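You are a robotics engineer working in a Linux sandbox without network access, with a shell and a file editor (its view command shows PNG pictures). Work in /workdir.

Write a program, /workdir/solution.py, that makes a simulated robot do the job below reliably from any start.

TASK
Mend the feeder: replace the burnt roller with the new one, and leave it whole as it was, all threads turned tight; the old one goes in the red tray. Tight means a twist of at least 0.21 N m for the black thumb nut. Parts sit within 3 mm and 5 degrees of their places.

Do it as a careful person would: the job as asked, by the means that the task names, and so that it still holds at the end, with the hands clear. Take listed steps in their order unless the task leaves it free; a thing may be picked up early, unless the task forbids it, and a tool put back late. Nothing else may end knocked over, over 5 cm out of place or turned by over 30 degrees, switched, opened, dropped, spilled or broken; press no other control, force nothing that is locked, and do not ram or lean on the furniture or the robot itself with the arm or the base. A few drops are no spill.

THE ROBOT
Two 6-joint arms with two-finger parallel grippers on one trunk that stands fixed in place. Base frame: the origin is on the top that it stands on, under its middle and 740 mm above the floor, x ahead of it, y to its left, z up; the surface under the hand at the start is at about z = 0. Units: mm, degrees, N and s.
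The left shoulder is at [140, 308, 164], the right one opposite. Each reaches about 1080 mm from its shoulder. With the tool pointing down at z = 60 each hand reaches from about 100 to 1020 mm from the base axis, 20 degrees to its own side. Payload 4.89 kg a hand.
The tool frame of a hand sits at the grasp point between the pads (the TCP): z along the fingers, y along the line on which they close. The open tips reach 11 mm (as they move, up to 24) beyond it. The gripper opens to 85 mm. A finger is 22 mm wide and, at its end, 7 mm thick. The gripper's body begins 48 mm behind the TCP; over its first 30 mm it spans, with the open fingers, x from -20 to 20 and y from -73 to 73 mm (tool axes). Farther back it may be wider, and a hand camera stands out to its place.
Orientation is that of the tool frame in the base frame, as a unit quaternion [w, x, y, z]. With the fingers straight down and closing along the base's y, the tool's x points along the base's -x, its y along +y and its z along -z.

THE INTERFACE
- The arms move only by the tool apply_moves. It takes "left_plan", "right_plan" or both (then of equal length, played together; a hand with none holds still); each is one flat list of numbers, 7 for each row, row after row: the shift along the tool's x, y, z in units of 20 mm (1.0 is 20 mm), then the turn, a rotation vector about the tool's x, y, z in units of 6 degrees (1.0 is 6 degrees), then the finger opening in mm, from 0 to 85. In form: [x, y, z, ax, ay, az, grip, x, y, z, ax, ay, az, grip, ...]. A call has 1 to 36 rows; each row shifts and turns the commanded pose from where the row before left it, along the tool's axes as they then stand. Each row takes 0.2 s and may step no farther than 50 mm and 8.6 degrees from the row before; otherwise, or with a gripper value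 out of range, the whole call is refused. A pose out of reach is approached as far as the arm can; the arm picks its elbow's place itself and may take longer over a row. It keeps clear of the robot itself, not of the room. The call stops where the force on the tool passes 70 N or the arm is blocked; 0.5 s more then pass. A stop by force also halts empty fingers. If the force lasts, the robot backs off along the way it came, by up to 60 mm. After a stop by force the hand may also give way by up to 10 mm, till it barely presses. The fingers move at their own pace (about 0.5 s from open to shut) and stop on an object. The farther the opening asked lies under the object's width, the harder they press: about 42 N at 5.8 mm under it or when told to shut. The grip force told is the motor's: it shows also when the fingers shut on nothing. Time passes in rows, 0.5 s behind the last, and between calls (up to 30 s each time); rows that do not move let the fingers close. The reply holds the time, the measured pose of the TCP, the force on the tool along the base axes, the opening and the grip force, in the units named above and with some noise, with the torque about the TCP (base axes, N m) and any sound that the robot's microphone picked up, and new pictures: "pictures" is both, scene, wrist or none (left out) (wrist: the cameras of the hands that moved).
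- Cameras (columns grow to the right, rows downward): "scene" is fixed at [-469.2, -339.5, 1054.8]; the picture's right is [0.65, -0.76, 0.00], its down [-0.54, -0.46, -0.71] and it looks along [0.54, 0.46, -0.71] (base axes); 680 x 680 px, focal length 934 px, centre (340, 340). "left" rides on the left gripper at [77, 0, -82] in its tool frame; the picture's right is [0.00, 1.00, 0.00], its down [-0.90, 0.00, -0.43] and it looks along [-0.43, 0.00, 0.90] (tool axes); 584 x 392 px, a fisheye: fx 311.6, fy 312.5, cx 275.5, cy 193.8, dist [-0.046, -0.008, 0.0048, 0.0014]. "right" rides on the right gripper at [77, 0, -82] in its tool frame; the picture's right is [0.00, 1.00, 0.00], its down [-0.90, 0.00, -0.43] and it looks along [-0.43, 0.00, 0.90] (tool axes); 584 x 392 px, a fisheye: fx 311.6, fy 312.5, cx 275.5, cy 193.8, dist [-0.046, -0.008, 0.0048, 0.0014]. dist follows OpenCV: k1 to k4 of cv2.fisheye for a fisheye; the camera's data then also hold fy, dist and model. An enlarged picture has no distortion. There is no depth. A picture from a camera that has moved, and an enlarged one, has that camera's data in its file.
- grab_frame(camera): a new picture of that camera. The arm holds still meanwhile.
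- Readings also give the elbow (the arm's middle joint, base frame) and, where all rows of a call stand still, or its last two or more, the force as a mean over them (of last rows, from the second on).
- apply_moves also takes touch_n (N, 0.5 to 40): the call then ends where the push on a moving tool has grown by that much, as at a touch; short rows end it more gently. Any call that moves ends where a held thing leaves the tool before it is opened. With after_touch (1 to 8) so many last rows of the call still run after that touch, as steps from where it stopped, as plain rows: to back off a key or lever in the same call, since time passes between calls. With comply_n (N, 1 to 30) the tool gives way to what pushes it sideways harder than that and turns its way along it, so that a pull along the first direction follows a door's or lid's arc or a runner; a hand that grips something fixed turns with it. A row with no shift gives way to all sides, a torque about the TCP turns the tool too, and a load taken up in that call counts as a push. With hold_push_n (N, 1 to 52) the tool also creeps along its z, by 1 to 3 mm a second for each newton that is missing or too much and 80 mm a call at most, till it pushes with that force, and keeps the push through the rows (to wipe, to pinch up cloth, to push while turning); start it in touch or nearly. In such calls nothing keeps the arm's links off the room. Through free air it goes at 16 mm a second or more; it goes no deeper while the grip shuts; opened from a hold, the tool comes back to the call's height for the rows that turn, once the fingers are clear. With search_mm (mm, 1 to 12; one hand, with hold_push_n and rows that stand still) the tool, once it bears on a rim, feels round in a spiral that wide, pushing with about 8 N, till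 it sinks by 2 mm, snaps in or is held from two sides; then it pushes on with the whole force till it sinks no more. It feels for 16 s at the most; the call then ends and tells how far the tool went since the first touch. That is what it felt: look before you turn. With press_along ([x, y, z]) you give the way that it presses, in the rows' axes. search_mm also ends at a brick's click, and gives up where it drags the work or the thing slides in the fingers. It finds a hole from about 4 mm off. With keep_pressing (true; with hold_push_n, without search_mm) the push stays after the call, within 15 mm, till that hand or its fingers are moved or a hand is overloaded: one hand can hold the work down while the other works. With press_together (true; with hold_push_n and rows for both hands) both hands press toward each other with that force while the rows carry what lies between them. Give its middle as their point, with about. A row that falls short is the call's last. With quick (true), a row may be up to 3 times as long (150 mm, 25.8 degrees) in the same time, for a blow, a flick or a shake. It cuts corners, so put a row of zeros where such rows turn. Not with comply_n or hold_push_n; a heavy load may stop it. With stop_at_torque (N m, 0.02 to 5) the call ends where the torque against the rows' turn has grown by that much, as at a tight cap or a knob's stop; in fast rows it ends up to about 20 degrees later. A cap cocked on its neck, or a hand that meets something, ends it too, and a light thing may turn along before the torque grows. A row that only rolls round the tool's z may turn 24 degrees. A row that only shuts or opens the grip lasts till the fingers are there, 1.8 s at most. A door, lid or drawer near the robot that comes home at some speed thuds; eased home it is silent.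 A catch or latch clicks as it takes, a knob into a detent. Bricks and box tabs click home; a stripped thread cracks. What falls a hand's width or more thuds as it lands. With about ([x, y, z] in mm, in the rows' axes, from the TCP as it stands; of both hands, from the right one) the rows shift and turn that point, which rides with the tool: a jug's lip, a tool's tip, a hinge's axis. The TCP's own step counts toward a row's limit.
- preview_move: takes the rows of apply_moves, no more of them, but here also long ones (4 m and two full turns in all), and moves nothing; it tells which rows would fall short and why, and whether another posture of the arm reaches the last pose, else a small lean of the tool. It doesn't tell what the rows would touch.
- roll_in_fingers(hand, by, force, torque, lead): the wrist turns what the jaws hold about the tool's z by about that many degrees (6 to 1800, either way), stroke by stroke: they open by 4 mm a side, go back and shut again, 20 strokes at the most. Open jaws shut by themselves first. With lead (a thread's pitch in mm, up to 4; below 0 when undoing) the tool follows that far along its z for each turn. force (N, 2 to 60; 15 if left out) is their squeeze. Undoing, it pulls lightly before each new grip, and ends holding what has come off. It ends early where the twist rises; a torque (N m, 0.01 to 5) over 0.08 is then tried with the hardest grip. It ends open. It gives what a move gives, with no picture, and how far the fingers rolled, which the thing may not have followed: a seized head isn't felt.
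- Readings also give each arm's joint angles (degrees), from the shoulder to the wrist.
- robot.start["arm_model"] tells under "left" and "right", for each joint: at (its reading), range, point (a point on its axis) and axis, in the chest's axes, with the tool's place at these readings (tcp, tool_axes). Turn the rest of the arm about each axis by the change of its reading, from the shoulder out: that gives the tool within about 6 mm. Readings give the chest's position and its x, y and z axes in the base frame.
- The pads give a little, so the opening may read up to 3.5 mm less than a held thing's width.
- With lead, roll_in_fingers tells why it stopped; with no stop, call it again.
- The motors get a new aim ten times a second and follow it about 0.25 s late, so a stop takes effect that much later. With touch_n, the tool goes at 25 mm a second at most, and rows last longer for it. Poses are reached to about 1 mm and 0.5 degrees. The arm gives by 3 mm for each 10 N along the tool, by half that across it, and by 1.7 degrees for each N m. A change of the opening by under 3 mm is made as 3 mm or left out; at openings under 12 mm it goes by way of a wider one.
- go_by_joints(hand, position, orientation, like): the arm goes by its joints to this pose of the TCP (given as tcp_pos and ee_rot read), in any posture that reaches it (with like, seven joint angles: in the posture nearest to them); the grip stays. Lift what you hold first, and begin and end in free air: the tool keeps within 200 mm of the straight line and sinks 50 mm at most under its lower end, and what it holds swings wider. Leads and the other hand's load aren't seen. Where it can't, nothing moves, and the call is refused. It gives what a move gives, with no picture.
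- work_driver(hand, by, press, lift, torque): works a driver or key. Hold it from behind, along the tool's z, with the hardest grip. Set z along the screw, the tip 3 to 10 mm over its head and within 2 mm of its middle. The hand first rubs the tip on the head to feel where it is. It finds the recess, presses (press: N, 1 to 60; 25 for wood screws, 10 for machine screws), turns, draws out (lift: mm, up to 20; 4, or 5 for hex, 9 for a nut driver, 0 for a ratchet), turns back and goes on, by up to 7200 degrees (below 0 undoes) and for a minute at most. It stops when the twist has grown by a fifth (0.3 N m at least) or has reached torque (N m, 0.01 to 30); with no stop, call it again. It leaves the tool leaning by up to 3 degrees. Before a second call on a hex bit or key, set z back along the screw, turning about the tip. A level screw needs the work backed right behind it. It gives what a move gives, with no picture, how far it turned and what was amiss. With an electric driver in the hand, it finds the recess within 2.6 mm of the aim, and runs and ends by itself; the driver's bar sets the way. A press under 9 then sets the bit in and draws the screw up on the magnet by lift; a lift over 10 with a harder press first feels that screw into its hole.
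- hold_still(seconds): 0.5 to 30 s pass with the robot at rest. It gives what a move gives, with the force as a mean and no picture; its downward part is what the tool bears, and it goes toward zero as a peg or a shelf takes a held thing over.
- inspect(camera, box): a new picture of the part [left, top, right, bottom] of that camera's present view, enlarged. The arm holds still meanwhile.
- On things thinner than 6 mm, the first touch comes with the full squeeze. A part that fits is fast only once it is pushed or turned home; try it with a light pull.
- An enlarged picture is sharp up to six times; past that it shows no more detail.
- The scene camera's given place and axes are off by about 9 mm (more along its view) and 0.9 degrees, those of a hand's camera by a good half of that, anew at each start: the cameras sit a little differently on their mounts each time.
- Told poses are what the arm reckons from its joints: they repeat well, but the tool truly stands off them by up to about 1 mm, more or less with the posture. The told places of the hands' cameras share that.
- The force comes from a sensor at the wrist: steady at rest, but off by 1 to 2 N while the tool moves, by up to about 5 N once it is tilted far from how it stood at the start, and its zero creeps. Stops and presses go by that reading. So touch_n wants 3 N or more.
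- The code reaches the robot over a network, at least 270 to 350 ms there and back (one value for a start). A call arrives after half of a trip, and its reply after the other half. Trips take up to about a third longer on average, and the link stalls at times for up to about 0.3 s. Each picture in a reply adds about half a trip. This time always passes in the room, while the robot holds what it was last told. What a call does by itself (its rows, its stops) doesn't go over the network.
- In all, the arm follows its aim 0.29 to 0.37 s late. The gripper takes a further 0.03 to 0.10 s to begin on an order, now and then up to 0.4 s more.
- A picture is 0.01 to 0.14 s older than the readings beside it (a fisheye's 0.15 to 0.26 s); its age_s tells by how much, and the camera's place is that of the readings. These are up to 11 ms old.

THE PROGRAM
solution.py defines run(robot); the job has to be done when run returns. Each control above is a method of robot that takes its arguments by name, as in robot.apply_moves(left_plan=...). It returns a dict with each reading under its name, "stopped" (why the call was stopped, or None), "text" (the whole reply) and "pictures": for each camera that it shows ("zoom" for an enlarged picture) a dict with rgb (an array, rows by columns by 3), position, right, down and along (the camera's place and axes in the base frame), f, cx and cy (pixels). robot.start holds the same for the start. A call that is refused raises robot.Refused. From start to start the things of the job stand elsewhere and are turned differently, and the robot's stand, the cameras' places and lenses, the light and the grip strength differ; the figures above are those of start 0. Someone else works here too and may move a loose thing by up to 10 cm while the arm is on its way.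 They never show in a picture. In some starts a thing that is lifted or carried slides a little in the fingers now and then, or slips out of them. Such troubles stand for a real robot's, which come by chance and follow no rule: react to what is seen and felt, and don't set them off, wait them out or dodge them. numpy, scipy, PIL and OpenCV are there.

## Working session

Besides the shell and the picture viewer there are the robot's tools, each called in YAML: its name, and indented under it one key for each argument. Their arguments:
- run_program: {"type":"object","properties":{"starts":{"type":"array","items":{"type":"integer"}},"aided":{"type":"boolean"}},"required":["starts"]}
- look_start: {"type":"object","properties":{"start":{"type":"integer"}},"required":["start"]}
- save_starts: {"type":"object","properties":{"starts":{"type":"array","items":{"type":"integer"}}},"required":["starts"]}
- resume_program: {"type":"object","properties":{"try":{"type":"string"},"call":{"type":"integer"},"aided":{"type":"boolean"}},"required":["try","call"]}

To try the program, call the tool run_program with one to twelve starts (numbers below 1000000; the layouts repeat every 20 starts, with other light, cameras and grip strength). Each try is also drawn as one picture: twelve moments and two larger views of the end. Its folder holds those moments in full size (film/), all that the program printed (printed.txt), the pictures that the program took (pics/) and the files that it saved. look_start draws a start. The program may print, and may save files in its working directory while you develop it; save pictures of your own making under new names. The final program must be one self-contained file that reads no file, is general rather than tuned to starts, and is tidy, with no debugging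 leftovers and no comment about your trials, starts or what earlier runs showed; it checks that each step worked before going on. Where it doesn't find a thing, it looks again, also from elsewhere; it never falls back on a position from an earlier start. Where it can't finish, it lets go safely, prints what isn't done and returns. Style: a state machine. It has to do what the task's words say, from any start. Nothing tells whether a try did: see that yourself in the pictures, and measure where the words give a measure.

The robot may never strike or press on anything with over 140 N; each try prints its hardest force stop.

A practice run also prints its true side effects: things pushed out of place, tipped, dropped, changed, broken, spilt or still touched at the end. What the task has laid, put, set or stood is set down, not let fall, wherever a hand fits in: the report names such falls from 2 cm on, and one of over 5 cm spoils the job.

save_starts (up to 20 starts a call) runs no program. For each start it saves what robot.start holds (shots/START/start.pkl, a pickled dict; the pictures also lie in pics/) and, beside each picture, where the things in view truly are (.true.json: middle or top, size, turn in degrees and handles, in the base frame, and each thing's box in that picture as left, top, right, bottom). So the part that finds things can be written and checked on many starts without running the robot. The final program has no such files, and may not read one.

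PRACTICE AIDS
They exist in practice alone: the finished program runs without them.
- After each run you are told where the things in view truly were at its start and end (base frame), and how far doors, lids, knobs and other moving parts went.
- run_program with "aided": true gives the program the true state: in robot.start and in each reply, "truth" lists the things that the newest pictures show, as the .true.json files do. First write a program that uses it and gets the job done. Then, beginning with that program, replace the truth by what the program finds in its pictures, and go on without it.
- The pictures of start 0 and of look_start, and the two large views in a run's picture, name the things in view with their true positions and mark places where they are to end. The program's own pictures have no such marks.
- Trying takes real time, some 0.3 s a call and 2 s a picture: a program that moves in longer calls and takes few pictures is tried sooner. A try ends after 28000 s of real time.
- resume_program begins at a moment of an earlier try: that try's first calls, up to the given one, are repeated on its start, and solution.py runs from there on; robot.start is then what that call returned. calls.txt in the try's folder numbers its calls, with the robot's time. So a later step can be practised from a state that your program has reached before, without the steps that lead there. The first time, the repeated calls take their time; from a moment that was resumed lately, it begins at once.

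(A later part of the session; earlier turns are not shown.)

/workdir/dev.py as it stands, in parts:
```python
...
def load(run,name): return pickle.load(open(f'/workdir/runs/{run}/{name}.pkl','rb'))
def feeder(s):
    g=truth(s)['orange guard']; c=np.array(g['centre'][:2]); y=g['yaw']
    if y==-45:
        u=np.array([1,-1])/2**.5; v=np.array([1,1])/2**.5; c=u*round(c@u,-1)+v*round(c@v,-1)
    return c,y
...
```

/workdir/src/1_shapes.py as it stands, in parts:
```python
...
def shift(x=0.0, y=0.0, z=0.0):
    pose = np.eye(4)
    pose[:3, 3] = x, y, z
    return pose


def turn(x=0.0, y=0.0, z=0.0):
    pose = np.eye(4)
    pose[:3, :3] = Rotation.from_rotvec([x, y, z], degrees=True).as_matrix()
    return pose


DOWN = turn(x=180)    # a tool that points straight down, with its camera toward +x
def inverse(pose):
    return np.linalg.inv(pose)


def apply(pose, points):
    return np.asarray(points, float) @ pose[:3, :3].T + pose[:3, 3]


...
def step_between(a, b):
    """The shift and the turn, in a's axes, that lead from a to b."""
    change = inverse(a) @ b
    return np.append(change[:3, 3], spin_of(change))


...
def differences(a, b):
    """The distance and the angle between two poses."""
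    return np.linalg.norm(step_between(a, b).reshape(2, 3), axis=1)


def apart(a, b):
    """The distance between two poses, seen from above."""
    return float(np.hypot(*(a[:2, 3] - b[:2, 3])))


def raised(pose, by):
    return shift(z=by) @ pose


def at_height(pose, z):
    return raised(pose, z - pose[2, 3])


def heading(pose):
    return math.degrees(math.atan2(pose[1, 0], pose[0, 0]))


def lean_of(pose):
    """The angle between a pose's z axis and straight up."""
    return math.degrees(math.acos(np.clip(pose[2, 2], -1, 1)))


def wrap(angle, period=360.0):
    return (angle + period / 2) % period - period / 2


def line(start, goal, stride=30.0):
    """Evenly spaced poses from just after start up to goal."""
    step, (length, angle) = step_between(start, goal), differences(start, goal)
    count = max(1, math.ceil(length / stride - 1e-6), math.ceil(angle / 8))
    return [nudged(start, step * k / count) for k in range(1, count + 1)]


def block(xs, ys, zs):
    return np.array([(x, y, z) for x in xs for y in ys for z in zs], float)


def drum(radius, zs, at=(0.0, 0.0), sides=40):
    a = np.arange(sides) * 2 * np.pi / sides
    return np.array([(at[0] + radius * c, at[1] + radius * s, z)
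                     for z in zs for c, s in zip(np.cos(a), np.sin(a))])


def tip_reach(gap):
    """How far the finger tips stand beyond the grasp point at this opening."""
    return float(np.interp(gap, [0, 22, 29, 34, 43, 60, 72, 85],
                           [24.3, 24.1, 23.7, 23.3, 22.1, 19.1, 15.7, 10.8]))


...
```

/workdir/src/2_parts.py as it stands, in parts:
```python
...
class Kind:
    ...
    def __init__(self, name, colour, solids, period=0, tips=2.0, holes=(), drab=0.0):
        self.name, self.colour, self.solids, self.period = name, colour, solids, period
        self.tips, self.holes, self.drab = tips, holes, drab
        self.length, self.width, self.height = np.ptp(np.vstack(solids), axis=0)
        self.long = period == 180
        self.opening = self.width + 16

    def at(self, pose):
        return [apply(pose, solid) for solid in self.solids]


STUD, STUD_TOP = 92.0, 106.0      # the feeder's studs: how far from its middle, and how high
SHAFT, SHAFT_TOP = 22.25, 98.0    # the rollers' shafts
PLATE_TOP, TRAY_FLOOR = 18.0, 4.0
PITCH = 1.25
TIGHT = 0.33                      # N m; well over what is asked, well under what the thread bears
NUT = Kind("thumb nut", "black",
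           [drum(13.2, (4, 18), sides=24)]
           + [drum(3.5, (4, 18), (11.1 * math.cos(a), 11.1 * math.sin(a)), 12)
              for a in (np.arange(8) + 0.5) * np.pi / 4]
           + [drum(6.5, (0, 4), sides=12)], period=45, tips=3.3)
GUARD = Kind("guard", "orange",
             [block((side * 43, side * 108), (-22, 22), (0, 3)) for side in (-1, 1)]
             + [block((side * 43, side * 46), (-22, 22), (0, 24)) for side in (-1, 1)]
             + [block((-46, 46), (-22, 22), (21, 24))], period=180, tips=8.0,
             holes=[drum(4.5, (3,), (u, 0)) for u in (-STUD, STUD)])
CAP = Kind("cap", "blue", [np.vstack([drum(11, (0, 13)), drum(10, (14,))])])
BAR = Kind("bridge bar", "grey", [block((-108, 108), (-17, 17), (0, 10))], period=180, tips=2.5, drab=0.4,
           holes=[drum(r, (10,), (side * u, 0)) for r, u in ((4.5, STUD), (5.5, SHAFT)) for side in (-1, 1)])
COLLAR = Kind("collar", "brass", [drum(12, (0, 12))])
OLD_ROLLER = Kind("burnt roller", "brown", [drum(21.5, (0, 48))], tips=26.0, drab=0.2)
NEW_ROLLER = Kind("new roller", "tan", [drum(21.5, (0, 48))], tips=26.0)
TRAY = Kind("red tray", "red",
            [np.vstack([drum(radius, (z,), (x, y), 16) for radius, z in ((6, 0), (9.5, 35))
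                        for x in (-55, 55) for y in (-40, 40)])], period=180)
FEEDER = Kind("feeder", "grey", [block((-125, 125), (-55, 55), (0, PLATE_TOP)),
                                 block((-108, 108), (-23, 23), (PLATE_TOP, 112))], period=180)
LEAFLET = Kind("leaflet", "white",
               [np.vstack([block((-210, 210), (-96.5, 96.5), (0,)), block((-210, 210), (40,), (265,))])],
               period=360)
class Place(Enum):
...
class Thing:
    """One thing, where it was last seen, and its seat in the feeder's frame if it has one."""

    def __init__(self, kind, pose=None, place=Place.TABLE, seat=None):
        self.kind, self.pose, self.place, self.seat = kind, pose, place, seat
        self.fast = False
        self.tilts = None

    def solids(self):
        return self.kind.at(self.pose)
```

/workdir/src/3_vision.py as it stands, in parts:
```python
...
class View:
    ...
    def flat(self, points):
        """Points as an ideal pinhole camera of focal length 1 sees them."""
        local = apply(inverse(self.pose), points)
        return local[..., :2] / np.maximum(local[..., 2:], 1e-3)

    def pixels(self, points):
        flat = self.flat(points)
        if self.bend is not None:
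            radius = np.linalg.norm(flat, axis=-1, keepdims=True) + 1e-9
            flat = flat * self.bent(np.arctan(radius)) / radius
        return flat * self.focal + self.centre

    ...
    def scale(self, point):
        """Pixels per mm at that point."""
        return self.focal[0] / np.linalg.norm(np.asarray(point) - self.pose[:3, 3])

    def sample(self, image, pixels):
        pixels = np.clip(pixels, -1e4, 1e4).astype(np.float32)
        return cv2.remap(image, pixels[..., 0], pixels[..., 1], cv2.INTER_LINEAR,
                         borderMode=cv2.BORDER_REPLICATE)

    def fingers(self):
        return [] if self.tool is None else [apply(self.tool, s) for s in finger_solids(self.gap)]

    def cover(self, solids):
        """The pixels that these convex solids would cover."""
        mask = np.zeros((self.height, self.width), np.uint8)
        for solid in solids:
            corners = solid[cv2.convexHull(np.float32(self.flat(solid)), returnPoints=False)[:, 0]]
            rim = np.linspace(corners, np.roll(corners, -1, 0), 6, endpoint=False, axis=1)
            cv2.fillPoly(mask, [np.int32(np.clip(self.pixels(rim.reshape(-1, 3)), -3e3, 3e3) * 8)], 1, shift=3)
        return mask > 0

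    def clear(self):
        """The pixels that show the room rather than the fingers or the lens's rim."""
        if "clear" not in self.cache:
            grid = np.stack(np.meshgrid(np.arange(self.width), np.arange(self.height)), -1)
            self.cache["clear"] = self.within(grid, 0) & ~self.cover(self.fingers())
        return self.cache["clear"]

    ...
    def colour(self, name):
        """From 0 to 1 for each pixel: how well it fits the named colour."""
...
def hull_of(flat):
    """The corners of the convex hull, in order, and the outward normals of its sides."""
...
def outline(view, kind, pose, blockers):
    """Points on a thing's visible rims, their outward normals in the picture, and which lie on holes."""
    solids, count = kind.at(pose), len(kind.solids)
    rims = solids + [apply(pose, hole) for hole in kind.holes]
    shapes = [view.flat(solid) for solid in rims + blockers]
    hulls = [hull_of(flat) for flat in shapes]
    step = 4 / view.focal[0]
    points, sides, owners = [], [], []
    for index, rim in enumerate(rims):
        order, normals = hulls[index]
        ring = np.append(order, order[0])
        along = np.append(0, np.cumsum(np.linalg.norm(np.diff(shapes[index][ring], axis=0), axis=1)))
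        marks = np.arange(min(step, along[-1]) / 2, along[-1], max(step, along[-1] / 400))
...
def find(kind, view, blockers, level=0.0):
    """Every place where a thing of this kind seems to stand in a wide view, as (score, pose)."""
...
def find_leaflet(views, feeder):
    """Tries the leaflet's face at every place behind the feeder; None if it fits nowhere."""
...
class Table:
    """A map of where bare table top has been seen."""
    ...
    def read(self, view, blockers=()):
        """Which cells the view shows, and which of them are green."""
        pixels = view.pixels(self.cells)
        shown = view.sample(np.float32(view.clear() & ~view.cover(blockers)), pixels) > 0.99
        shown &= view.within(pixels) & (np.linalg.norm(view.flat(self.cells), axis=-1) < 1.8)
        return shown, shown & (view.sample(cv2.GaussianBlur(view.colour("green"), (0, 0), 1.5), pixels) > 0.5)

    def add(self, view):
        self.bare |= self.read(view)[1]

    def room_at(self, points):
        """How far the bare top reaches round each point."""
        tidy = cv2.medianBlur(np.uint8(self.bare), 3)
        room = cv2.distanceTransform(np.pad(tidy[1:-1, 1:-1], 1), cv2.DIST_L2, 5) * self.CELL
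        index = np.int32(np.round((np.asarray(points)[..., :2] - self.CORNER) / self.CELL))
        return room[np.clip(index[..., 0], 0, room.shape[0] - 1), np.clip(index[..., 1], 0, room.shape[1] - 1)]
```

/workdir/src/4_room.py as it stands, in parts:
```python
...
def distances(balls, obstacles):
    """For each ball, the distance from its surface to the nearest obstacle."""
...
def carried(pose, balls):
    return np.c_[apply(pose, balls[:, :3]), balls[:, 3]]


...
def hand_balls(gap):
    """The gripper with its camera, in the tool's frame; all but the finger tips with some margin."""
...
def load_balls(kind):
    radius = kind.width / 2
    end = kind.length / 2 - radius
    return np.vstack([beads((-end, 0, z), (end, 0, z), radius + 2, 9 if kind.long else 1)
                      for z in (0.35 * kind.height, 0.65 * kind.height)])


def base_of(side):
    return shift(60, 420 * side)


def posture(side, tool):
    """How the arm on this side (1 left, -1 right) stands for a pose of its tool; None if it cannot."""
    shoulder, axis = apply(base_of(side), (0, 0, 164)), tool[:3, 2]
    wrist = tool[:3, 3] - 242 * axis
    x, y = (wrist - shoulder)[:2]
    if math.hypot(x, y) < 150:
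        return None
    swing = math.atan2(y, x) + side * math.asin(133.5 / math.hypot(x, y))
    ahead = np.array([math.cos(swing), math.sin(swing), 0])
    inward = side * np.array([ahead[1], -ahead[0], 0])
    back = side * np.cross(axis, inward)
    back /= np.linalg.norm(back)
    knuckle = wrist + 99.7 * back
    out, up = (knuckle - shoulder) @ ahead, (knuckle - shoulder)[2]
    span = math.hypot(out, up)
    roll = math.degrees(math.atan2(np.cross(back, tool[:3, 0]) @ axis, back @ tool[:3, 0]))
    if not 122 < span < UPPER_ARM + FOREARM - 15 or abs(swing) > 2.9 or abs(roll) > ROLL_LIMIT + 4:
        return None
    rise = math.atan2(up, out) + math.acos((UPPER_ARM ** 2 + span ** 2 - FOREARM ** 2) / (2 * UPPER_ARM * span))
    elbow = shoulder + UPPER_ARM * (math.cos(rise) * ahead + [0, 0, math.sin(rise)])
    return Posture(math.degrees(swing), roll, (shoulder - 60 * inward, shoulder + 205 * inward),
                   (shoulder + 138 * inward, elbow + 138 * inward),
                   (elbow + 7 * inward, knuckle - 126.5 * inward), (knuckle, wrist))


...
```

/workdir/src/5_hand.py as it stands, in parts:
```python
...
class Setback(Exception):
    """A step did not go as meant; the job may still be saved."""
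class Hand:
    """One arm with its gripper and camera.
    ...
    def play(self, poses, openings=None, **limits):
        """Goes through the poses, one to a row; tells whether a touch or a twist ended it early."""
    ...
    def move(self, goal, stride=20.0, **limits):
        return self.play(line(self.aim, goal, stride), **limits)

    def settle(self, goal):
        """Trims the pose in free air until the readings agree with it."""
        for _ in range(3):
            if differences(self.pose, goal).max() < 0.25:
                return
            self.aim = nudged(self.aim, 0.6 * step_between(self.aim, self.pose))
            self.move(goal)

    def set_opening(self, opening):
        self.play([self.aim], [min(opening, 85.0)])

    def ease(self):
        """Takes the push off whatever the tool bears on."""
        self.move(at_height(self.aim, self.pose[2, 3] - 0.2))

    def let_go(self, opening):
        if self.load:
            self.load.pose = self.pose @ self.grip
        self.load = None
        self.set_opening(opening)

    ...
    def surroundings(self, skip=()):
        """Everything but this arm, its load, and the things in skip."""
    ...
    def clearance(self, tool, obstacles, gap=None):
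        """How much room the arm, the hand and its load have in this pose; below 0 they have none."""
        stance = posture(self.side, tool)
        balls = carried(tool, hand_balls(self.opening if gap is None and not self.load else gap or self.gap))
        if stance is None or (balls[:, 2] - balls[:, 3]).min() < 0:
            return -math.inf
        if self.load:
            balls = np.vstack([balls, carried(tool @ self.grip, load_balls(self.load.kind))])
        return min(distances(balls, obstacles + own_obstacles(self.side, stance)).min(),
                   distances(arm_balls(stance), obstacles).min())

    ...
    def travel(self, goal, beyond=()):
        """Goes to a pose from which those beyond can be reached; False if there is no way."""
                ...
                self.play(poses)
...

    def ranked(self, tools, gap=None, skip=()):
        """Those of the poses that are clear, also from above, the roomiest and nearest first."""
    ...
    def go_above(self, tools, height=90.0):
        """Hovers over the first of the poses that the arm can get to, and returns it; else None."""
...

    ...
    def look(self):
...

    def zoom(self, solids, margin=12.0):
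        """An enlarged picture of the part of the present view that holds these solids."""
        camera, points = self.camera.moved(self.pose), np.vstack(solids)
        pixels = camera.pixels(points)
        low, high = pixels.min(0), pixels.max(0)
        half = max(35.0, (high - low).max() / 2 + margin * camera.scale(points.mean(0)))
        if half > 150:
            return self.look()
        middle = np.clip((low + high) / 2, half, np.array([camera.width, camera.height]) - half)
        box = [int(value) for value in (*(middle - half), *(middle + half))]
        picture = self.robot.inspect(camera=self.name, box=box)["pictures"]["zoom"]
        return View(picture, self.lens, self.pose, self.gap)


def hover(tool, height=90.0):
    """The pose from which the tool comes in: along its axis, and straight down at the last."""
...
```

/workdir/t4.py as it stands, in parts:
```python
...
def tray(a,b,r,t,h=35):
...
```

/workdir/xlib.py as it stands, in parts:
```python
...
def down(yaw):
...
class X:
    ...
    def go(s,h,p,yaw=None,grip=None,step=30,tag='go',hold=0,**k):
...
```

```bash
cd /workdir && python3 - <<'E'
s=open('src/3_vision.py').read()
a=s.index('    def cover(self'); b=s.index('    def clear(self')
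s=s[:a]+'''    def in_front(self, solids):
        """The parts of these convex solids that lie before the camera."""
        for solid in solids:
            depth = apply(inverse(self.pose), solid)[:, 2] - 10
            front = depth > 0
            if front.any():
                share = (depth[front, None] / (depth[front, None] - depth[~front]))[..., None]
                cuts = solid[front, None] * (1 - share) + solid[~front] * share
                yield np.vstack([solid[front], cuts.reshape(-1, 3)])

    def cover(self, solids):
        """The pixels that these convex solids would cover."""
        mask = np.zeros((self.height, self.width), np.uint8)
        for solid in self.in_front(solids):
            corners = solid[hull_of(self.flat(solid))[0]]
            rim = np.linspace(corners, np.roll(corners, -1, 0), 16, endpoint=False, axis=1)
            cv2.fillPoly(mask, [np.int32(np.clip(self.pixels(rim.reshape(-1, 3)), -3e4, 3e4) * 8)], 1, shift=3)
        return mask > 0

'''+s[b:]
s=s.replace("for solid in rims + blockers]","for solid in [*rims, *view.in_front(blockers)]]")
open('src/3_vision.py','w').write(s)
s=open('src/4_room.py').read()
s=s.replace('''def posture(side, tool):''','''def swing_to(side, wrist):
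    """The heading of the arm on this side (1 left, -1 right) when its wrist is at that point."""
    x, y = wrist[:2] - base_of(side)[:2, 3]
    return math.atan2(y, x) + side * math.asin(min(1.0, 133.5 / math.hypot(x, y)))


def upright_tool(side, place, roll):
    """The tool pointing down at a place, with the arm's last joint at this angle."""
    return shift(*place[:3, 3]) @ turn(z=math.degrees(swing_to(side, place[:3, 3])) + 180 - roll) @ DOWN


def posture(side, tool):''')
s=s.replace('''    """How the arm on this side (1 left, -1 right) stands for a pose of its tool; None if it cannot."""''','''    """How the arm stands for a pose of its tool; None if it cannot reach it."""''')
s=s.replace('''    x, y = (wrist - shoulder)[:2]
    if math.hypot(x, y) < 150:
        return None
    swing = math.atan2(y, x) + side * math.asin(133.5 / math.hypot(x, y))
''','''    if math.hypot(*(wrist - shoulder)[:2]) < 150:
        return None
    swing = swing_to(side, wrist)
''')
open('src/4_room.py','w').write(s)
s=open('src/5_hand.py').read()
a=s.index('        if half > 150:'); b=s.index('        middle = np.clip')
s=s[:a]+s[b:]
s=s.replace('''half = max(35.0, (high - low).max() / 2 + margin * camera.scale(points.mean(0)))''','''half = np.clip((high - low).max() / 2 + margin * camera.scale(points.mean(0)), 35, 190)''')
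s=s.replace('''        balls = carried(tool, hand_balls(self.opening if gap is None and not self.load else gap or self.gap))''','''        balls = carried(tool, hand_balls(gap or self.gap))''')
s=s.replace('''    def set_opening(self, opening):''','''    def screw(self, angle, stride=22.5, lead=PITCH):
        """Poses that roll the tool round its axis and follow a thread."""
        return helix(self.aim, angle, stride, lead)

    def set_opening(self, opening):''') if False else s
open('src/5_hand.py','w').write(s)
s=open('src/1_shapes.py').read()
s=s.replace('''def block(xs''','''def helix(start, angle, lead=0.0, stride=22.5):
    """Poses that roll round start's z axis and advance along it by lead for each full turn."""
    count = max(1, math.ceil(abs(angle) / stride - 1e-6))
    return [start @ turn(z=part) @ shift(z=lead * part / 360) for part in angle * np.arange(1, count + 1) / count]


def block(xs''')
open('src/1_shapes.py','w').write(s)
s=open('src/2_parts.py').read()
s=s.replace('''    """One thing, where it was last seen, and its seat in the feeder's frame if it has one."""

    def __init__(self, kind, pose=None, place=Place.TABLE, seat=None):
        self.kind, self.pose, self.place, self.seat = kind, pose, place, seat
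''','''    """One thing: where it was last seen, and its home on the feeder if it has one."""

    def __init__(self, kind, place=Place.TABLE):
        self.kind, self.place = kind, place
        self.pose = self.home = None
''')
s=s.replace('''        self.opening = self.width + 16
''','''        self.opening, self.squeeze = self.width + 16, self.width - 8
''')
open('src/2_parts.py','w').write(s)
E
cat > src/6_job.py <<'E'


# ------------------------------------------------------------------- the job

class State(Enum):
    SURVEY = auto()
    CALIBRATE = auto()
    NEXT = auto()
    IDENTIFY = auto()
    UNSCREW = auto()
    PICK = auto()
    PARK = auto()
    SCRAP = auto()
    MOUNT = auto()
    PRESS = auto()
    TIGHTEN = auto()
    CHECK = auto()
    RECOVER = auto()
    GIVE_UP = auto()
    DONE = auto()


OVER_FEEDER = 130.0    # the foot of a load that passes over the feeder stays this high
NUT_OPENING = 38.0
MOST_SETBACKS = 8      # in any one step


def grasp_on(kind, pose, yaw=0.0, tilt=0.0):
    """The tool's pose for taking a thing; a tilt below 0 brings the camera's side down."""
    lift = max(kind.tips, 2 + 14 * abs(math.sin(math.radians(tilt))))
    return pose @ shift(z=lift) @ turn(z=yaw) @ DOWN @ turn(y=tilt) @ shift(z=-tip_reach(kind.width))


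class Job:
    """Each state is a method that returns the next one; a Setback leads to RECOVER."""

    def __init__(self, robot):
        self.feeder, self.leaflet, self.tray = Thing(FEEDER), Thing(LEAFLET), Thing(TRAY)
        self.nuts = [Thing(NUT, Place.FEEDER) for _ in range(2)]
        self.caps = [Thing(CAP, Place.FEEDER) for _ in range(2)]
        self.guard, self.bar, self.collar, self.old = (
            Thing(kind, Place.FEEDER) for kind in (GUARD, BAR, COLLAR, OLD_ROLLER))
        self.new = Thing(NEW_ROLLER)
        stack = [*self.nuts, self.guard, *self.caps, self.bar, self.collar]
        self.things = [self.feeder, self.leaflet, self.tray, *stack, self.old, self.new]
        self.steps = ([(part, Place.TABLE) for part in stack] + [(self.old, Place.TRAY)]
                      + [(part, Place.FEEDER) for part in (self.new, *stack[::-1])])
        self.hands = [Hand(robot, name, self.things) for name in ("left", "right")]
        self.hands[0].other, self.hands[1].other = self.hands[1], self.hands[0]
        self.hand, self.refused = self.hands[0], robot.Refused
        self.table, self.views = Table(), []
        self.setbacks, self.resume, self.free_twist = 0, State.SURVEY, 0.0

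    @property
    def part(self):
        return self.steps[0][0]

    def run(self):
        state = State.SURVEY
        while state is not State.DONE:
            try:
                state = getattr(self, state.name.lower())()
            except (Setback, self.refused) as trouble:
                print(f"Setback in {state.name}: {trouble}.")
                self.setbacks += 1
                state = State.RECOVER if self.setbacks <= MOST_SETBACKS else State.GIVE_UP

    # The states

    def survey(self):
        """Finds the feeder and the leaflet from high up, chooses a hand and moves the other away."""
        hands = sorted(self.hands, key=lambda hand: hand.side * hand.pose[1, 3])
        for hand in hands:
            hand.move(at_height(hand.aim, 410), 35)
        for x, y, yaw in ((270, 210, 180), (400, 240, 180), (330, 300, 200), (420, 400, 160)):
            for hand in hands:
                hand.travel(shift(x, hand.side * y, 410) @ turn(z=hand.side * yaw) @ DOWN @ turn(y=25))
                self.look_round(hand)
            guard = best_of(match for view in self.views for match in find(GUARD, view, [], 88))
            if guard is not None:
                break
        else:
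            raise Setback("the feeder is nowhere to be seen")
        self.place_feeder(guard if guard[:2, 1] @ guard[:2, 3] > 0 else guard @ turn(z=180))
        self.leaflet.pose = find_leaflet(self.views, self.feeder.pose)
        self.hand = self.hands[0 if guard[1, 3] > 0 else 1]
        idle = self.hand.other
        rests = [base_of(idle.side) @ turn(z=azimuth) @ shift(radius, 0, 450)
                 for azimuth in range(-90, 91, 10) for radius in (330, 400)]
        rests.sort(key=lambda rest: -3 * min(self.table.room_at(rest[:3, 3]), 120) - min(apart(rest, guard), 600))
        if not any(idle.travel(upright_tool(idle.side, rest, 0)) for rest in rests[:6]):
            raise Setback("the idle arm cannot get out of the way")
        self.resume = State.CALIBRATE
        return State.CALIBRATE

    def calibrate(self):
        """Sees the guard from four sides, which fixes both the feeder's place and the camera's seat."""
        hand, close_ups = self.hand, []
        for roll, height in ((-135, 320), (-45, 180), (45, 320), (135, 180)):
            tools = [upright_tool(hand.side, raised(self.feeder.pose, height + more), roll) for more in (0, 60, 110)]
            if any(hand.clearance(tool, hand.surroundings()) > 12 and hand.travel(tool) for tool in tools):
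                self.look_round(hand)
                close_ups.append(hand.zoom(self.guard.solids(), 15))
        if len(close_ups) < 3:
            raise Setback("the feeder cannot be seen from enough sides")
        for reaches, mount_doubt in (((16, 12, 8, 5), (6, 6, 6, 0.7, 0.7, 0.7)),
                                     ((3, 2, 1.2, 0.8), (3, 3, 3, 0.5, 0.5, 0.5))):
            guard, support = fit(GUARD, self.guard.pose, close_ups, (10, 10, 0, 0, 0, 5), reaches,
                                 self.blockers(self.guard), mount_doubt)
            self.place_feeder(guard)
        if support < 0.6:
            hand.lens.mount, self.resume = np.eye(4), State.SURVEY
            raise Setback("the guard's outline does not fit the pictures")
        for thing in (self.tray, self.new):
            if not self.spot(thing, self.views):
                self.search(thing)
        self.resume, self.setbacks = State.NEXT, 0
        return State.NEXT

    def next(self):
        """Decides what the part whose turn it is still needs."""
        if not self.steps:
            return State.CHECK
        part, goal = self.steps[0]
        if part.pose is None:
            return State.IDENTIFY
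        if part.place is Place.HAND:
            return {Place.TABLE: State.PARK, Place.TRAY: State.SCRAP, Place.FEEDER: State.MOUNT}[goal]
        if part.place is not goal:
            return State.UNSCREW if part.kind is NUT and part.place is Place.FEEDER else State.PICK
        if goal is Place.FEEDER and part.kind in (NUT, CAP) and not part.fast:
            return State.TIGHTEN if part.kind is NUT else State.PRESS
        print(f"The {part.kind.name} is {goal.value}.")
        self.steps.pop(0)
        self.setbacks = 0
        return State.NEXT

    def identify(self):
        """Tells the burnt roller from the metal one by the colour of their tops."""
        hand, shafts = self.hand, [self.feeder.pose @ shift(u) for u in (-SHAFT, SHAFT)]
        tools = [raised(self.feeder.pose, 100) @ turn(z=yaw) @ DOWN for yaw in range(0, 360, 45)]
        for tool in hand.ranked(tools, skip=[self.feeder])[:4]:
            if hand.travel(hover(tool)):
                view = hand.zoom([apply(shaft, drum(22, (18, 66))) for shaft in shafts])
                brown = [view.sample(view.colour("brown"), view.pixels(apply(shaft, drum(18, (66,))))[None]).mean()
                         for shaft in shafts]
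                if max(brown) > 2 * min(brown) + 0.15:
                    shaft = shafts[int(np.argmax(brown))]
                    self.old.pose = self.old.home = raised(shaft, PLATE_TOP)
                    self.collar.pose = self.collar.home = raised(self.old.pose, OLD_ROLLER.height)
                    return State.NEXT
        raise Setback("it is not clear which roller is burnt")

    def unscrew(self):
        """Turns a nut off stroke by stroke, with a light pull after each to feel whether it is free."""
        hand, nut = self.hand, self.part
        span = self.go_above_nut(nut, -1)
        if not self.confirm(nut, 3):
            raise Setback("the thumb nut is not on its stud")
        nut.home, weight = nut.pose, hand.force[2]
        lag = (heading(nut.pose) - heading(hand.aim)) % 45
        grasp = grasp_on(NUT, nut.pose, heading(hand.aim) + lag - heading(nut.pose))
        self.go_down_on(grasp, NUT_OPENING)
        self.close_on(nut)
        for stroke in [span - lag] + [span] * math.ceil(11 * 360 / span):
            poses = helix(hand.aim, -stroke, PITCH if hand.aim[2, 3] < grasp[2, 3] + 9 else 0)
            hand.play(poses + [raised(poses[-1], 2.5)] * 4)
            if hand.force[2] - weight > -3:
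                self.take_up(nut, inverse(grasp) @ nut.pose)
                return State.NEXT
            self.grip_anew(poses[-1], span)
        raise Setback("the thumb nut does not come off")

    def pick(self):
        """Takes a part off the feeder or up from the table."""
        hand, part = self.hand, self.part
        grasp = self.reach_for(part)
        self.go_down_on(grasp, part.kind.opening)
        grip = inverse(grasp) @ part.pose
        if not self.confirm(part, 2.5):
            raise Setback(f"the {part.kind.name} is no longer between the fingers")
        self.close_on(part)
        grip[::2, 3] = (inverse(hand.pose) @ part.pose)[::2, 3]
        if part.place is Place.FEEDER:
            held = hand.pose @ grip
            part.home = shift(*held[:2, 3], part.home[2, 3]) @ turn(z=heading(held))
            self.new.home = self.old.home
        self.take_up(part, grip)
        return State.NEXT

    def park(self):
        """Sets the part in the hand down on a bare piece of the table."""
        hand, part = self.hand, self.hand.load
        for _, place in zip(range(40), self.bare_places(part.kind)):
            yaws = range(0, 360, 180 if part.kind.long else 30)
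            places = [place @ turn(z=yaw) for yaw in yaws]
            if not hand.ranked([grasp_on(part.kind, place) for place in places], part.kind.opening):
                continue
            tool = hand.go_above(hand.ranked([place @ inverse(hand.grip) for place in places], part.kind.opening))
            if tool is not None and self.looks_bare(place, part.kind):
                self.set_down(tool, Place.TABLE)
                return State.NEXT
        raise Setback(f"there is no room for the {part.kind.name}")

    def scrap(self):
        """Stands the burnt roller in the tray, after a fresh look at where that is."""
        hand, part = self.hand, self.hand.load
        for _ in range(5):
            before = self.tray.pose
            tool = hand.go_above(self.ways_into_tray(hand.grip), 110)
            if tool is None:
                part.tilts = [tilt for tilt in (0, -15, -30, 15, 30)
                              if self.ways_into_tray(inverse(grasp_on(part.kind, np.eye(4), 0, tilt)))]
                print("The burnt roller needs another grip to go into the tray.")
                self.setbacks += 1
                return State.PARK
            if not self.confirm(self.tray, 12):
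                self.search(self.tray)
            elif differences(before, self.tray.pose).max() < 4:
                self.set_down(tool, Place.TRAY)
                return State.NEXT
        raise Setback("the tray is not where it was seen")

    def mount(self):
        """Lowers a part over its pins until it sits."""
        hand, part = self.hand, self.hand.load
        if lean_of(hand.grip) < 177:
            return State.PARK
        height = OVER_FEEDER - part.home[2, 3]
        if part.kind is NUT:
            self.go_above_nut(part, 1, height)
            part.home = part.home @ turn(z=heading(hand.aim @ hand.grip) - heading(part.home))
        seat = part.home @ inverse(hand.grip)
        if not hand.travel(raised(seat, height), [seat]):
            raise Setback("there is no way to the feeder")
        self.free_twist = hand.twist
        if self.has_slid(part):
            print(f"The {part.kind.name} has slid in the fingers; taking it anew.")
            return State.PARK
        self.thread_on(part, seat)
        if part.kind in (NUT, CAP):
            part.place, part.pose, hand.load = Place.FEEDER, part.home, None
        else:
            self.leave(part)
        return State.NEXT

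    def press(self):
        """Pushes a cap home."""
        hand, cap = self.hand, self.part
        seat = grasp_on(CAP, cap.home)
        if abs(hand.gap - CAP.width) > 2:
            self.go_down_on(self.reach_for(cap), CAP.opening)
            self.close_on(cap)
        hand.move(raised(hand.aim, -22), 1, touch_n=33)
        left = hand.pose[2, 3] - seat[2, 3]
        if left > 1.5:
            raise Setback(f"the cap stays {left:.1f} mm too high")
        self.leave(cap)
        cap.fast = True
        return State.NEXT

    def tighten(self):
        """Runs a nut down its thread stroke by stroke and turns it tight by the measured twist."""
        hand, nut = self.hand, self.part
        lowest = grasp_on(NUT, nut.home)[2, 3]
        if abs(hand.gap - NUT.width) > 2:
            self.go_above_nut(nut, 1)
            self.free_twist = hand.twist
            self.go_down_on(at_height(hand.aim, lowest + 4), NUT_OPENING)
            self.close_on(nut)
        span, left = nut.span, nut.span
        for _ in range(math.ceil(12 * 360 / span)):
            start = hand.aim
            poses = [at_height(pose, max(pose[2, 3], lowest)) for pose in helix(start, left, PITCH, 12)]
            if hand.play(poses, stop_at_torque=0.12) or hand.twist - self.free_twist > 0.12:
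                left -= (heading(start) - heading(hand.aim) + 10) % 360 - 10
                left -= self.turn_tight(left)
                if hand.twist - self.free_twist > TIGHT - 0.02:
                    self.leave(nut)
                    nut.fast = True
                    return State.NEXT
            else:
                left = 0
            back = 45 * math.floor((span - left) / 45 + 0.01)
            self.grip_anew(hand.aim, -back)
            left += back
        raise Setback("the thumb nut does not get tight")

    def check(self):
        """Looks the finished work over and takes the hand away."""
        hand = self.hand
        hand.set_opening(85)
        for thing in (self.guard, *self.nuts, self.old):
            tools = [grasp_on(thing.kind, thing.pose, yaw) for yaw in range(0, 360, 45)]
            hand.go_above(hand.ranked([raised(tool, 40) for tool in tools], skip=[self.feeder]))
            if not self.confirm(thing, 2.5 if thing.place is Place.FEEDER else 12):
                print(f"Not confirmed: the {thing.kind.name} {thing.place.value}.")
        hand.travel(at_height(hand.aim, 300))
        print("The feeder is mended.")
        return State.DONE

    def recover(self):
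        """Brings the hand back into free air, with its load if it still has it."""
        hand, part = self.hand, self.hand.load
        if part and hand.gap < part.kind.width - 4:
            fell = hand.pose @ hand.grip
            part.place, part.pose, hand.load = Place.TABLE, shift(*fell[:2, 3]) @ turn(z=heading(fell)), None
        if not hand.load:
            hand.set_opening(max(hand.opening, hand.gap + 10) if hand.opening < hand.gap - 3 else hand.opening)
        hand.move(hover(hand.aim, max(0.0, 185 - hand.aim[2, 3])), 5, touch_n=30)
        return State.PARK if hand.load else self.resume

    def give_up(self):
        """Lets go safely and tells what is left."""
        for last_act in (self.recover, lambda: self.hand.load and self.park(),
                         lambda: self.hand.travel(at_height(self.hand.aim, 300))):
            try:
                last_act()
            except (Setback, self.refused) as trouble:
                print(f"While letting go: {trouble}.")
        for part, goal in self.steps:
            print(f"Not done: the {part.kind.name} {goal.value}.")
        return State.DONE

    # Finding things

    def place_feeder(self, guard):
        self.feeder.pose = at_height(guard, 0)
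        seats = [(self.guard, 0, 88), (self.bar, 0, 78), (self.nuts[0], -STUD, 91), (self.nuts[1], STUD, 91),
                 (self.caps[0], -SHAFT, 88), (self.caps[1], SHAFT, 88)]
        for part, u, z in seats:
            part.pose = part.home = self.feeder.pose @ shift(u, 0, z)

    def look_round(self, hand):
        self.views.append(hand.look())
        self.table.add(self.views[-1])

    def blockers(self, thing):
        """The solids that may hide some of a thing."""
        solids = self.hand.load.kind.at(self.hand.pose @ self.hand.grip) if self.hand.load else []
        others = [other for other in self.things if other is not thing and other.pose is not None]
        if thing.place is not Place.FEEDER:
            return solids + [solid for other in others for solid in other.solids()
                             if other.place is Place.TABLE and (thing.place, other) != (Place.TRAY, self.tray)]
        top = thing.pose[2, 3] + (3 if thing is self.guard else thing.kind.height)
        pins = [drum(5, (top, z), (side * u, 0), 12) for side in (-1, 1)
                for u, z in ((STUD, STUD_TOP), (SHAFT, SHAFT_TOP))
                if z > top and not (thing is self.guard and u == SHAFT)]
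        return ([apply(self.feeder.pose, pin) for pin in pins]
                + [solid for other in others for solid in other.solids()
                   if other.place is Place.FEEDER and other.pose[2, 3] >= thing.pose[2, 3]
                   and (other.kind is NUT or other.kind is thing.kind)])

    def confirm(self, thing, doubt):
        """Takes a close look at a thing and corrects its pose; False if it is not there."""
        view = self.hand.zoom(thing.solids(), doubt + 4)
        pose, support = fit_standing(thing.kind, thing.pose, view, self.blockers(thing), doubt)
        if support > 0.5:
            thing.pose = pose
        return support > 0.5

    def spot(self, thing, views):
        pose = best_of(match for view in views for match in find(thing.kind, view, self.blockers(thing)))
        if pose is not None:
            if thing.pose is not None and thing.kind.long and abs(wrap(heading(pose) - heading(thing.pose))) > 90:
                pose = pose @ turn(z=180)
            thing.pose = pose
        return pose is not None

    def search(self, thing):
        """Looks for a thing round where it was last seen, and then all round the feeder."""
        hand = self.hand
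        places = [] if thing.pose is None else [thing.pose @ shift(*off) for off in ((0, 0), (120, 0), (-120, 0))]
        places += [self.feeder.pose @ shift(u, v) for u in (0, 250, -250, 480, -480) for v in (-150, 120)]
        for place in places:
            tools = [shift(*place[:2, 3], 230) @ turn(z=yaw) @ DOWN @ turn(y=tilt)
                     for yaw in range(0, 360, 45) for tilt in (15, -10)]
            if any(hand.travel(hover(tool)) for tool in hand.ranked(tools)[:2]) and self.spot(thing, [hand.look()]):
                return
        raise Setback(f"the {thing.kind.name} is nowhere to be seen")

    def has_slid(self, part):
        """Compares the part in the hand with how it was taken."""
        hand = self.hand
        held = hand.pose @ hand.grip
        doubt = (4, 0.5, 4, 0.5, 6, 10 if part.kind is NUT else 0.5)
        pose, support = fit(part.kind, held, [hand.zoom(part.kind.at(held), 6)], doubt, (5, 3, 1.5, 1, 0.7))
        step = step_between(held, pose)
        return support < 0.3 or abs(step[0]) > 1.2 or abs(step[2]) > 2 or abs(step[4]) > 3

    # Taking things

    def grasps(self, part):
        """The clear ways to take a part, by tilt; a long one is always taken the same way round."""
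        hand, kind = self.hand, part.kind
        mounted = part.place is Place.FEEDER
        yaws = range(0, 360, 180 if mounted or kind.long else kind.period or 15)
        if kind.long and not mounted:
            yaws = [0]
        for tilt in [0] if mounted else part.tilts or (0, -10, 10, -20, 20, -30, 30, -40):
            yield hand.ranked([grasp_on(kind, part.pose, yaw, tilt) for yaw in yaws], kind.opening,
                              [part, self.feeder] if mounted else [part])

    def reach_for(self, part):
        """Hovers over a part, following it if it has been moved, and returns the pose to take it in."""
        hand = self.hand
        hand.set_opening(part.kind.opening)
        for _ in range(5):
            grasp = next((tool for tools in self.grasps(part) if (tool := hand.go_above(tools)) is not None), None)
            if grasp is None:
                if part.place is not Place.FEEDER:
                    self.search(part)
                raise Setback(f"the {part.kind.name} cannot be reached")
            part.pose = before = part.pose @ turn(z=heading(grasp) - heading(part.pose))
            if self.confirm(part, 2.5 if part.place is Place.FEEDER else 12):
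                grasp = part.pose @ inverse(before) @ grasp
                if apart(before, part.pose) < 6 and posture(hand.side, grasp):
                    return grasp
            elif part.place is Place.FEEDER:
                raise Setback(f"the {part.kind.name} is not on the feeder")
            else:
                self.search(part)
        raise Setback(f"the {part.kind.name} is not where it was seen")

    def go_down_on(self, grasp, opening):
        hand = self.hand
        hand.play(line(hand.aim, hover(grasp, 75), 15), [opening] * len(line(hand.aim, hover(grasp, 75), 15)))
        if hand.play(line(hand.aim, hover(grasp, 20), 5) + line(hover(grasp, 20), grasp, 5), touch_n=8):
            raise Setback("the fingers met something on the way down")
        hand.settle(grasp)

    def close_on(self, part):
        self.hand.set_opening(part.kind.squeeze)
        if abs(self.hand.gap - part.kind.width) > 2.5:
            raise Setback(f"the fingers closed to {self.hand.gap} mm, not on the {part.kind.name}")

    def take_up(self, part, grip):
        """Lifts the part in the fingers clear of what it stood on."""
        hand, mounted = self.hand, part.place is Place.FEEDER
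        hand.load, hand.grip, part.place, part.fast = part, grip, Place.HAND, False
        if not mounted:
            hand.play(line(hand.aim, raised(hand.aim, 20), 7) + line(raised(hand.aim, 20), hover(hand.aim, 60), 14))
        elif hand.move(raised(hand.aim, OVER_FEEDER - (hand.aim @ grip)[2, 3]), 4, touch_n=40):
            hand.ease()
            hand.let_go(part.kind.opening)
            part.place, part.pose = Place.FEEDER, part.home
            raise Setback(f"the {part.kind.name} sticks")

    # Putting things down

    def bare_places(self, kind):
        """Places on the table with room for a part, the handiest first."""
        hand, places, costs = self.hand, [], []
        spots = self.table.cells[::2, ::2].reshape(-1, 3)
        reach = np.linalg.norm(spots - base_of(hand.side)[:3, 3], axis=1)
        spots = spots[(reach > 270) & (reach < 720) & (self.table.room_at(spots) > 40)]
        for yaw in heading(self.feeder.pose) + np.arange(0, 180, 30 if kind.long else 180):
            balls = carried(turn(z=yaw), load_balls(kind)) + np.pad(spots, ((0, 0), (0, 1)))[:, None]
            room = np.minimum(self.table.room_at(balls) - kind.width / 2,
                              distances(balls.reshape(-1, 4), hand.surroundings()).reshape(balls.shape[:2])).min(1)
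            places += [(spot, yaw) for spot in spots[room > 35]]
            costs += list((np.linalg.norm(spots - self.feeder.pose[:3, 3], axis=1)
                           - 2 * np.minimum(room, 70))[room > 35])
        tried = []
        for index in np.argsort(costs):
            spot, yaw = places[index]
            if all(np.linalg.norm(spot - other) > 35 for other in tried):
                tried.append(spot)
                yield shift(*spot) @ turn(z=yaw)

    def looks_bare(self, place, kind):
        """Checks from above that nothing has come to lie where a part is to go."""
        hand = self.hand
        shown, green = self.table.read(hand.look(), [apply(hand.pose @ hand.grip, 1.15 * s) for s in kind.solids])
        local = np.abs(apply(inverse(place), self.table.cells))
        shown &= (local[..., 0] < kind.length / 2 + 15) & (local[..., 1] < kind.width / 2 + 15)
        return (shown & ~green).sum() < 4 + 0.1 * shown.sum()

    def ways_into_tray(self, grip):
        for offsets in (((0, 0),), [(x, y) for x in (-18, 18) for y in (-8, 8)],
                        [(x, y) for x in (-33, 33) for y in (-16, 0, 16)]):
            tools = self.hand.ranked([self.tray.pose @ shift(x, y, TRAY_FLOOR) @ turn(z=yaw) @ inverse(grip)
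                                      for x, y in offsets for yaw in range(0, 360, 15)], OLD_ROLLER.opening)
            if tools:
                return tools
        return []

    def set_down(self, tool, place):
        """Lowers the load until it stands, lets go and checks that it has stayed there."""
        hand, part = self.hand, self.hand.load
        touched = (hand.play(line(hand.aim, hover(tool, 20), 5) + line(hover(tool, 20), raised(tool, 6), 3), touch_n=6)
                   or hand.move(raised(tool, -5), 1, touch_n=4))
        if not touched or hand.pose[2, 3] - tool[2, 3] > 18:
            raise Setback(f"the {part.kind.name} found no footing")
        hand.ease()
        hand.let_go(part.kind.opening)
        stood = tool @ hand.grip
        part.place, part.pose = place, shift(*stood[:3, 3]) @ turn(z=heading(stood))
        hand.play(line(hand.aim, hover(tool, 20), 8) + line(hover(tool, 20), hover(tool), 20))
        if not self.confirm(part, 12):
            part.place = Place.TABLE
            self.search(part)

    def thread_on(self, part, seat):
        """Feels a part onto its pins, trying a little to each side wherever it sticks."""
        hand = self.hand
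        top = STUD_TOP if part.kind.long or part.kind is NUT else SHAFT_TOP
        entry = top - part.home[2, 3] + 3
        slack = {NUT: 10.0, CAP: 6.5}.get(part.kind, 1.5)
        offsets = [(0, 0)] + [(radius * math.cos(a), radius * math.sin(a))
                              for radius in (1.2, 2.4) for a in np.arange(6) * np.pi / 3 + radius]
        if not hand.move(raised(seat, entry), 5, touch_n=8):
            hand.settle(raised(seat, entry))
        for offset in offsets:
            goal = shift(*offset) @ seat
            if offset != (0, 0):
                hand.move(at_height(goal, hand.pose[2, 3] + 2.5), 2)
            hand.move(raised(goal, -4), 2, touch_n=7 if part.kind.long else 5)
            if hand.pose[2, 3] - seat[2, 3] < slack:
                return
        raise Setback(f"the {part.kind.name} does not go onto its pins")

    def leave(self, part):
        """Lets go of a part on the feeder, rises and checks that it sits where it belongs."""
        hand = self.hand
        hand.ease()
        hand.let_go(NUT_OPENING if part.kind is NUT else part.kind.opening)
        part.place, part.pose = Place.FEEDER, part.home
        hand.move(hover(hand.aim), 15)
        if part.kind is NUT:
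            part.pose = part.home @ turn(z=heading(hand.aim) - heading(part.home))
        if not self.confirm(part, 2.5) or apart(part.pose, part.home) > 2.5:
            print(f"The {part.kind.name} does not look seated.")

    # Turning nuts

    def go_above_nut(self, nut, sense, height=90.0):
        """Hovers at the start of the longest clear stroke (1 tightens) and returns its angle."""
        hand = self.hand
        obstacles, grasp = hand.surroundings([self.feeder]), grasp_on(NUT, nut.home)
        rolls = np.arange(-165, 166, 7.5)
        room = np.array([min(hand.clearance(upright_tool(hand.side, raised(grasp, z), roll), obstacles, NUT_OPENING)
                             for z in (0, 20, 50, 90)) for roll in rolls])
        for span in (315, 270, 225, 180, 135, 90, 45):
            least = np.lib.stride_tricks.sliding_window_view(np.minimum(room, 20), round(span / 7.5) + 1).min(1)
            first = int(np.argmax(least - 0.01 * np.abs(rolls[:len(least)] + span / 2)))
            tool = upright_tool(hand.side, grasp, rolls[first] + (span if sense < 0 else 0))
            if least[first] > 0 and hand.travel(raised(tool, height), [tool, *helix(tool, sense * span)]):
                nut.span = span
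                return span
        raise Setback("there is no room to turn the thumb nut")

    def grip_anew(self, pose, angle):
        """Opens on a nut, rolls back and closes again."""
        back = helix(pose, angle)
        self.hand.play([pose] * 4 + back + back[-1:] * 3,
                       [NUT.squeeze] * 3 + [NUT_OPENING] * (len(back) + 3) + [NUT.squeeze])
        if abs(self.hand.gap - NUT.width) > 2.5:
            raise Setback("the thumb nut is no longer between the fingers")

    def turn_tight(self, room):
        """Turns on in small steps until the twist is enough or the room is used up; returns the angle."""
        hand, turned = self.hand, 0.0
        while (missing := TIGHT - (hand.twist - self.free_twist)) > 0.02 and turned < min(room, 90) - 1:
            angle = min(np.clip(missing / 0.016, 2.5, 12), room - turned)
            hand.play(helix(hand.aim, angle, 0, 3))
            turned += angle
        return turned


def best_of(matches):
    score, pose = max(matches, key=lambda match: match[0], default=(0, None))
    return pose if score > 0.35 else None


def run(robot):
    Job(robot).run()
E
cat > devtail.py <<'E'


# ---- development wrapper
import pickle as _pk, time as _tm, sys as _sys, traceback as _tb
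_LOG = []
def _log(*a):
    with open('log.txt', 'a') as f: f.write(' '.join(str(x) for x in a) + '\n')
_print = print
_SAID = []
def print(*a):
    _log('>>>', *a); _SAID.append(' '.join(map(str, a)))
class _Proxy:
    def __init__(s, r): s._r = r; s.start = r.start; s.Refused = r.Refused; s.n = 0; s.t = 0
    def __getattr__(s, name):
        def call(**k):
            who = [f.f_code.co_name for f in _frames() if 'self' in f.f_locals and isinstance(f.f_locals['self'], Job) and f.f_code.co_name not in ('run',) and not f.f_code.co_name.startswith('<')]
            s.n += 1
            r = getattr(s._r, name)(**k)
            extra = ' / '.join(l[:160] for l in r.get('text', '').split('\n') if l and not l.startswith(('left_', 'right_', 'time', 'chest', 'right joints allow', 'left joints allow', 'truth')))
            if name == 'apply_moves':
                h = 'left' if 'left_plan' in k else 'right'; s.t = r['time']
                w, x, y, z = r[h + '_ee_rot']; R = np.eye(4); R[:3, :3] = Rotation.from_quat([x, y, z, w]).as_matrix()
                _log(f"{s.n} t{r['time']:.0f} {'<'.join(who[:2])} {h[0]}{len(k[h + '_plan']) // 7}", r[h + '_tcp_pos'], f"y{heading(R):.1f} l{180 - lean_of(R):.1f} F", r.get(h + '_mean force') or r[h + '_force'], 'T', r[h + '_torque'], 'g', r[h + '_finger_gap'], r[h + '_finger_force'], {a: b for a, b in k.items() if 'plan' not in a} or '', extra)
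            elif name == 'preview_move':
                if 'every row' not in extra: _log(s.n, 'PREVIEW', '<'.join(who[:2]), extra)
            elif name not in ('inspect', 'grab_frame'): _log(s.n, name, k, extra)
            if r.get('truth'):
                s.truth = r['truth']
            return r
        return call
def _frames():
    f = _sys._getframe()
    while f: yield f; f = f.f_back
_N = [0]
def _dump(tag, kind, pose0, pose, support, view, blockers):
    _N[0] += 1; name = f'f{_N[0]:03d}_{tag}_{kind.name.split()[-1]}'
    st = step_between(pose0, pose)
    tr = getattr(_JOB[0].hand.robot, 'truth', None) or []
    tr = tr['things'] if isinstance(tr, dict) else tr
    tr = [(t.get('centre'), t.get('yaw'), t.get('tilt')) for t in tr if kind.name.split()[-1] in t['name'] and 'centre' in t and np.hypot(*(np.array(t['centre'][:2]) - pose[:2, 3])) < 130]
    _log('   FIT', name, f'sup {support:.2f} step', np.round(st, 2).tolist(), 'at', np.round(pose[:3, 3], 1).tolist(), round(heading(pose), 1), tr or '')
    im = view.raw.copy(); P = outline(view, kind, pose, view.fingers() + list(blockers))[0]
    for p in (view.pixels(P) if len(P) else []): cv2.circle(im, (int(p[0] * 8), int(p[1] * 8)), 4, (0, 255, 255), -1, cv2.LINE_AA, 3)
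    cv2.imwrite(name + '.jpg', im[..., ::-1])
    d = {k: v for k, v in view.__dict__.items() if k not in ('cache', 'lens', 'raw')}
    _pk.dump(dict(view=d, png=cv2.imencode('.png', view.raw)[1], lens=view.lens.__dict__, kind=kind.name, pose0=pose0, pose=pose, blockers=list(blockers)), open(name + '.pkl', 'wb'))
_fit_standing, _fit = fit_standing, fit
def fit_standing(kind, pose, view, blockers, doubt=10.0):
    r = _fit_standing(kind, pose, view, blockers, doubt); who = _sys._getframe(1).f_code.co_name
    if who != 'find': _dump(_sys._getframe(2).f_code.co_name.strip('<>'), kind, pose, *r, view, blockers)
    return r
def fit(kind, pose, views, doubt, reaches, blockers=(), mount_doubt=(0,) * 6):
    r = _fit(kind, pose, views, doubt, reaches, blockers, mount_doubt); who = _sys._getframe(1).f_code.co_name
    if who in dir(Job): _dump(who, kind, pose, *r, views[-1], blockers)
    return r
_JOB = []
def run(robot):
    job = Job(_Proxy(robot)); _JOB.append(job); t0 = _tm.time()
    try: job.run()
    except Exception: _log(_tb.format_exc()); _print(_tb.format_exc()[-700:])
    _print(f'{job.hand.robot.t:.0f}s sim {_tm.time() - t0:.0f}s real;', ' | '.join(s[:90] for s in _SAID if not s.endswith(('on the table.', 'on the feeder.', 'in the red tray.')) or s.startswith('Setback'))[:900])
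E
cat > build.py <<'E'
import glob,sys
src=''.join(open(f).read() for f in sorted(glob.glob('/workdir/src/*.py')))
if 'final' not in sys.argv: src+=open('/workdir/devtail.py').read()
compile(src,'solution.py','exec'); open('/workdir/solution.py','w').write(src); print(len(src.split('\n')),'lines')
E
python3 build.py; python3 -m pyflakes solution.py 2>&1 | head
```

```text
1507 lines
python3.13: No module named pyflakes
```

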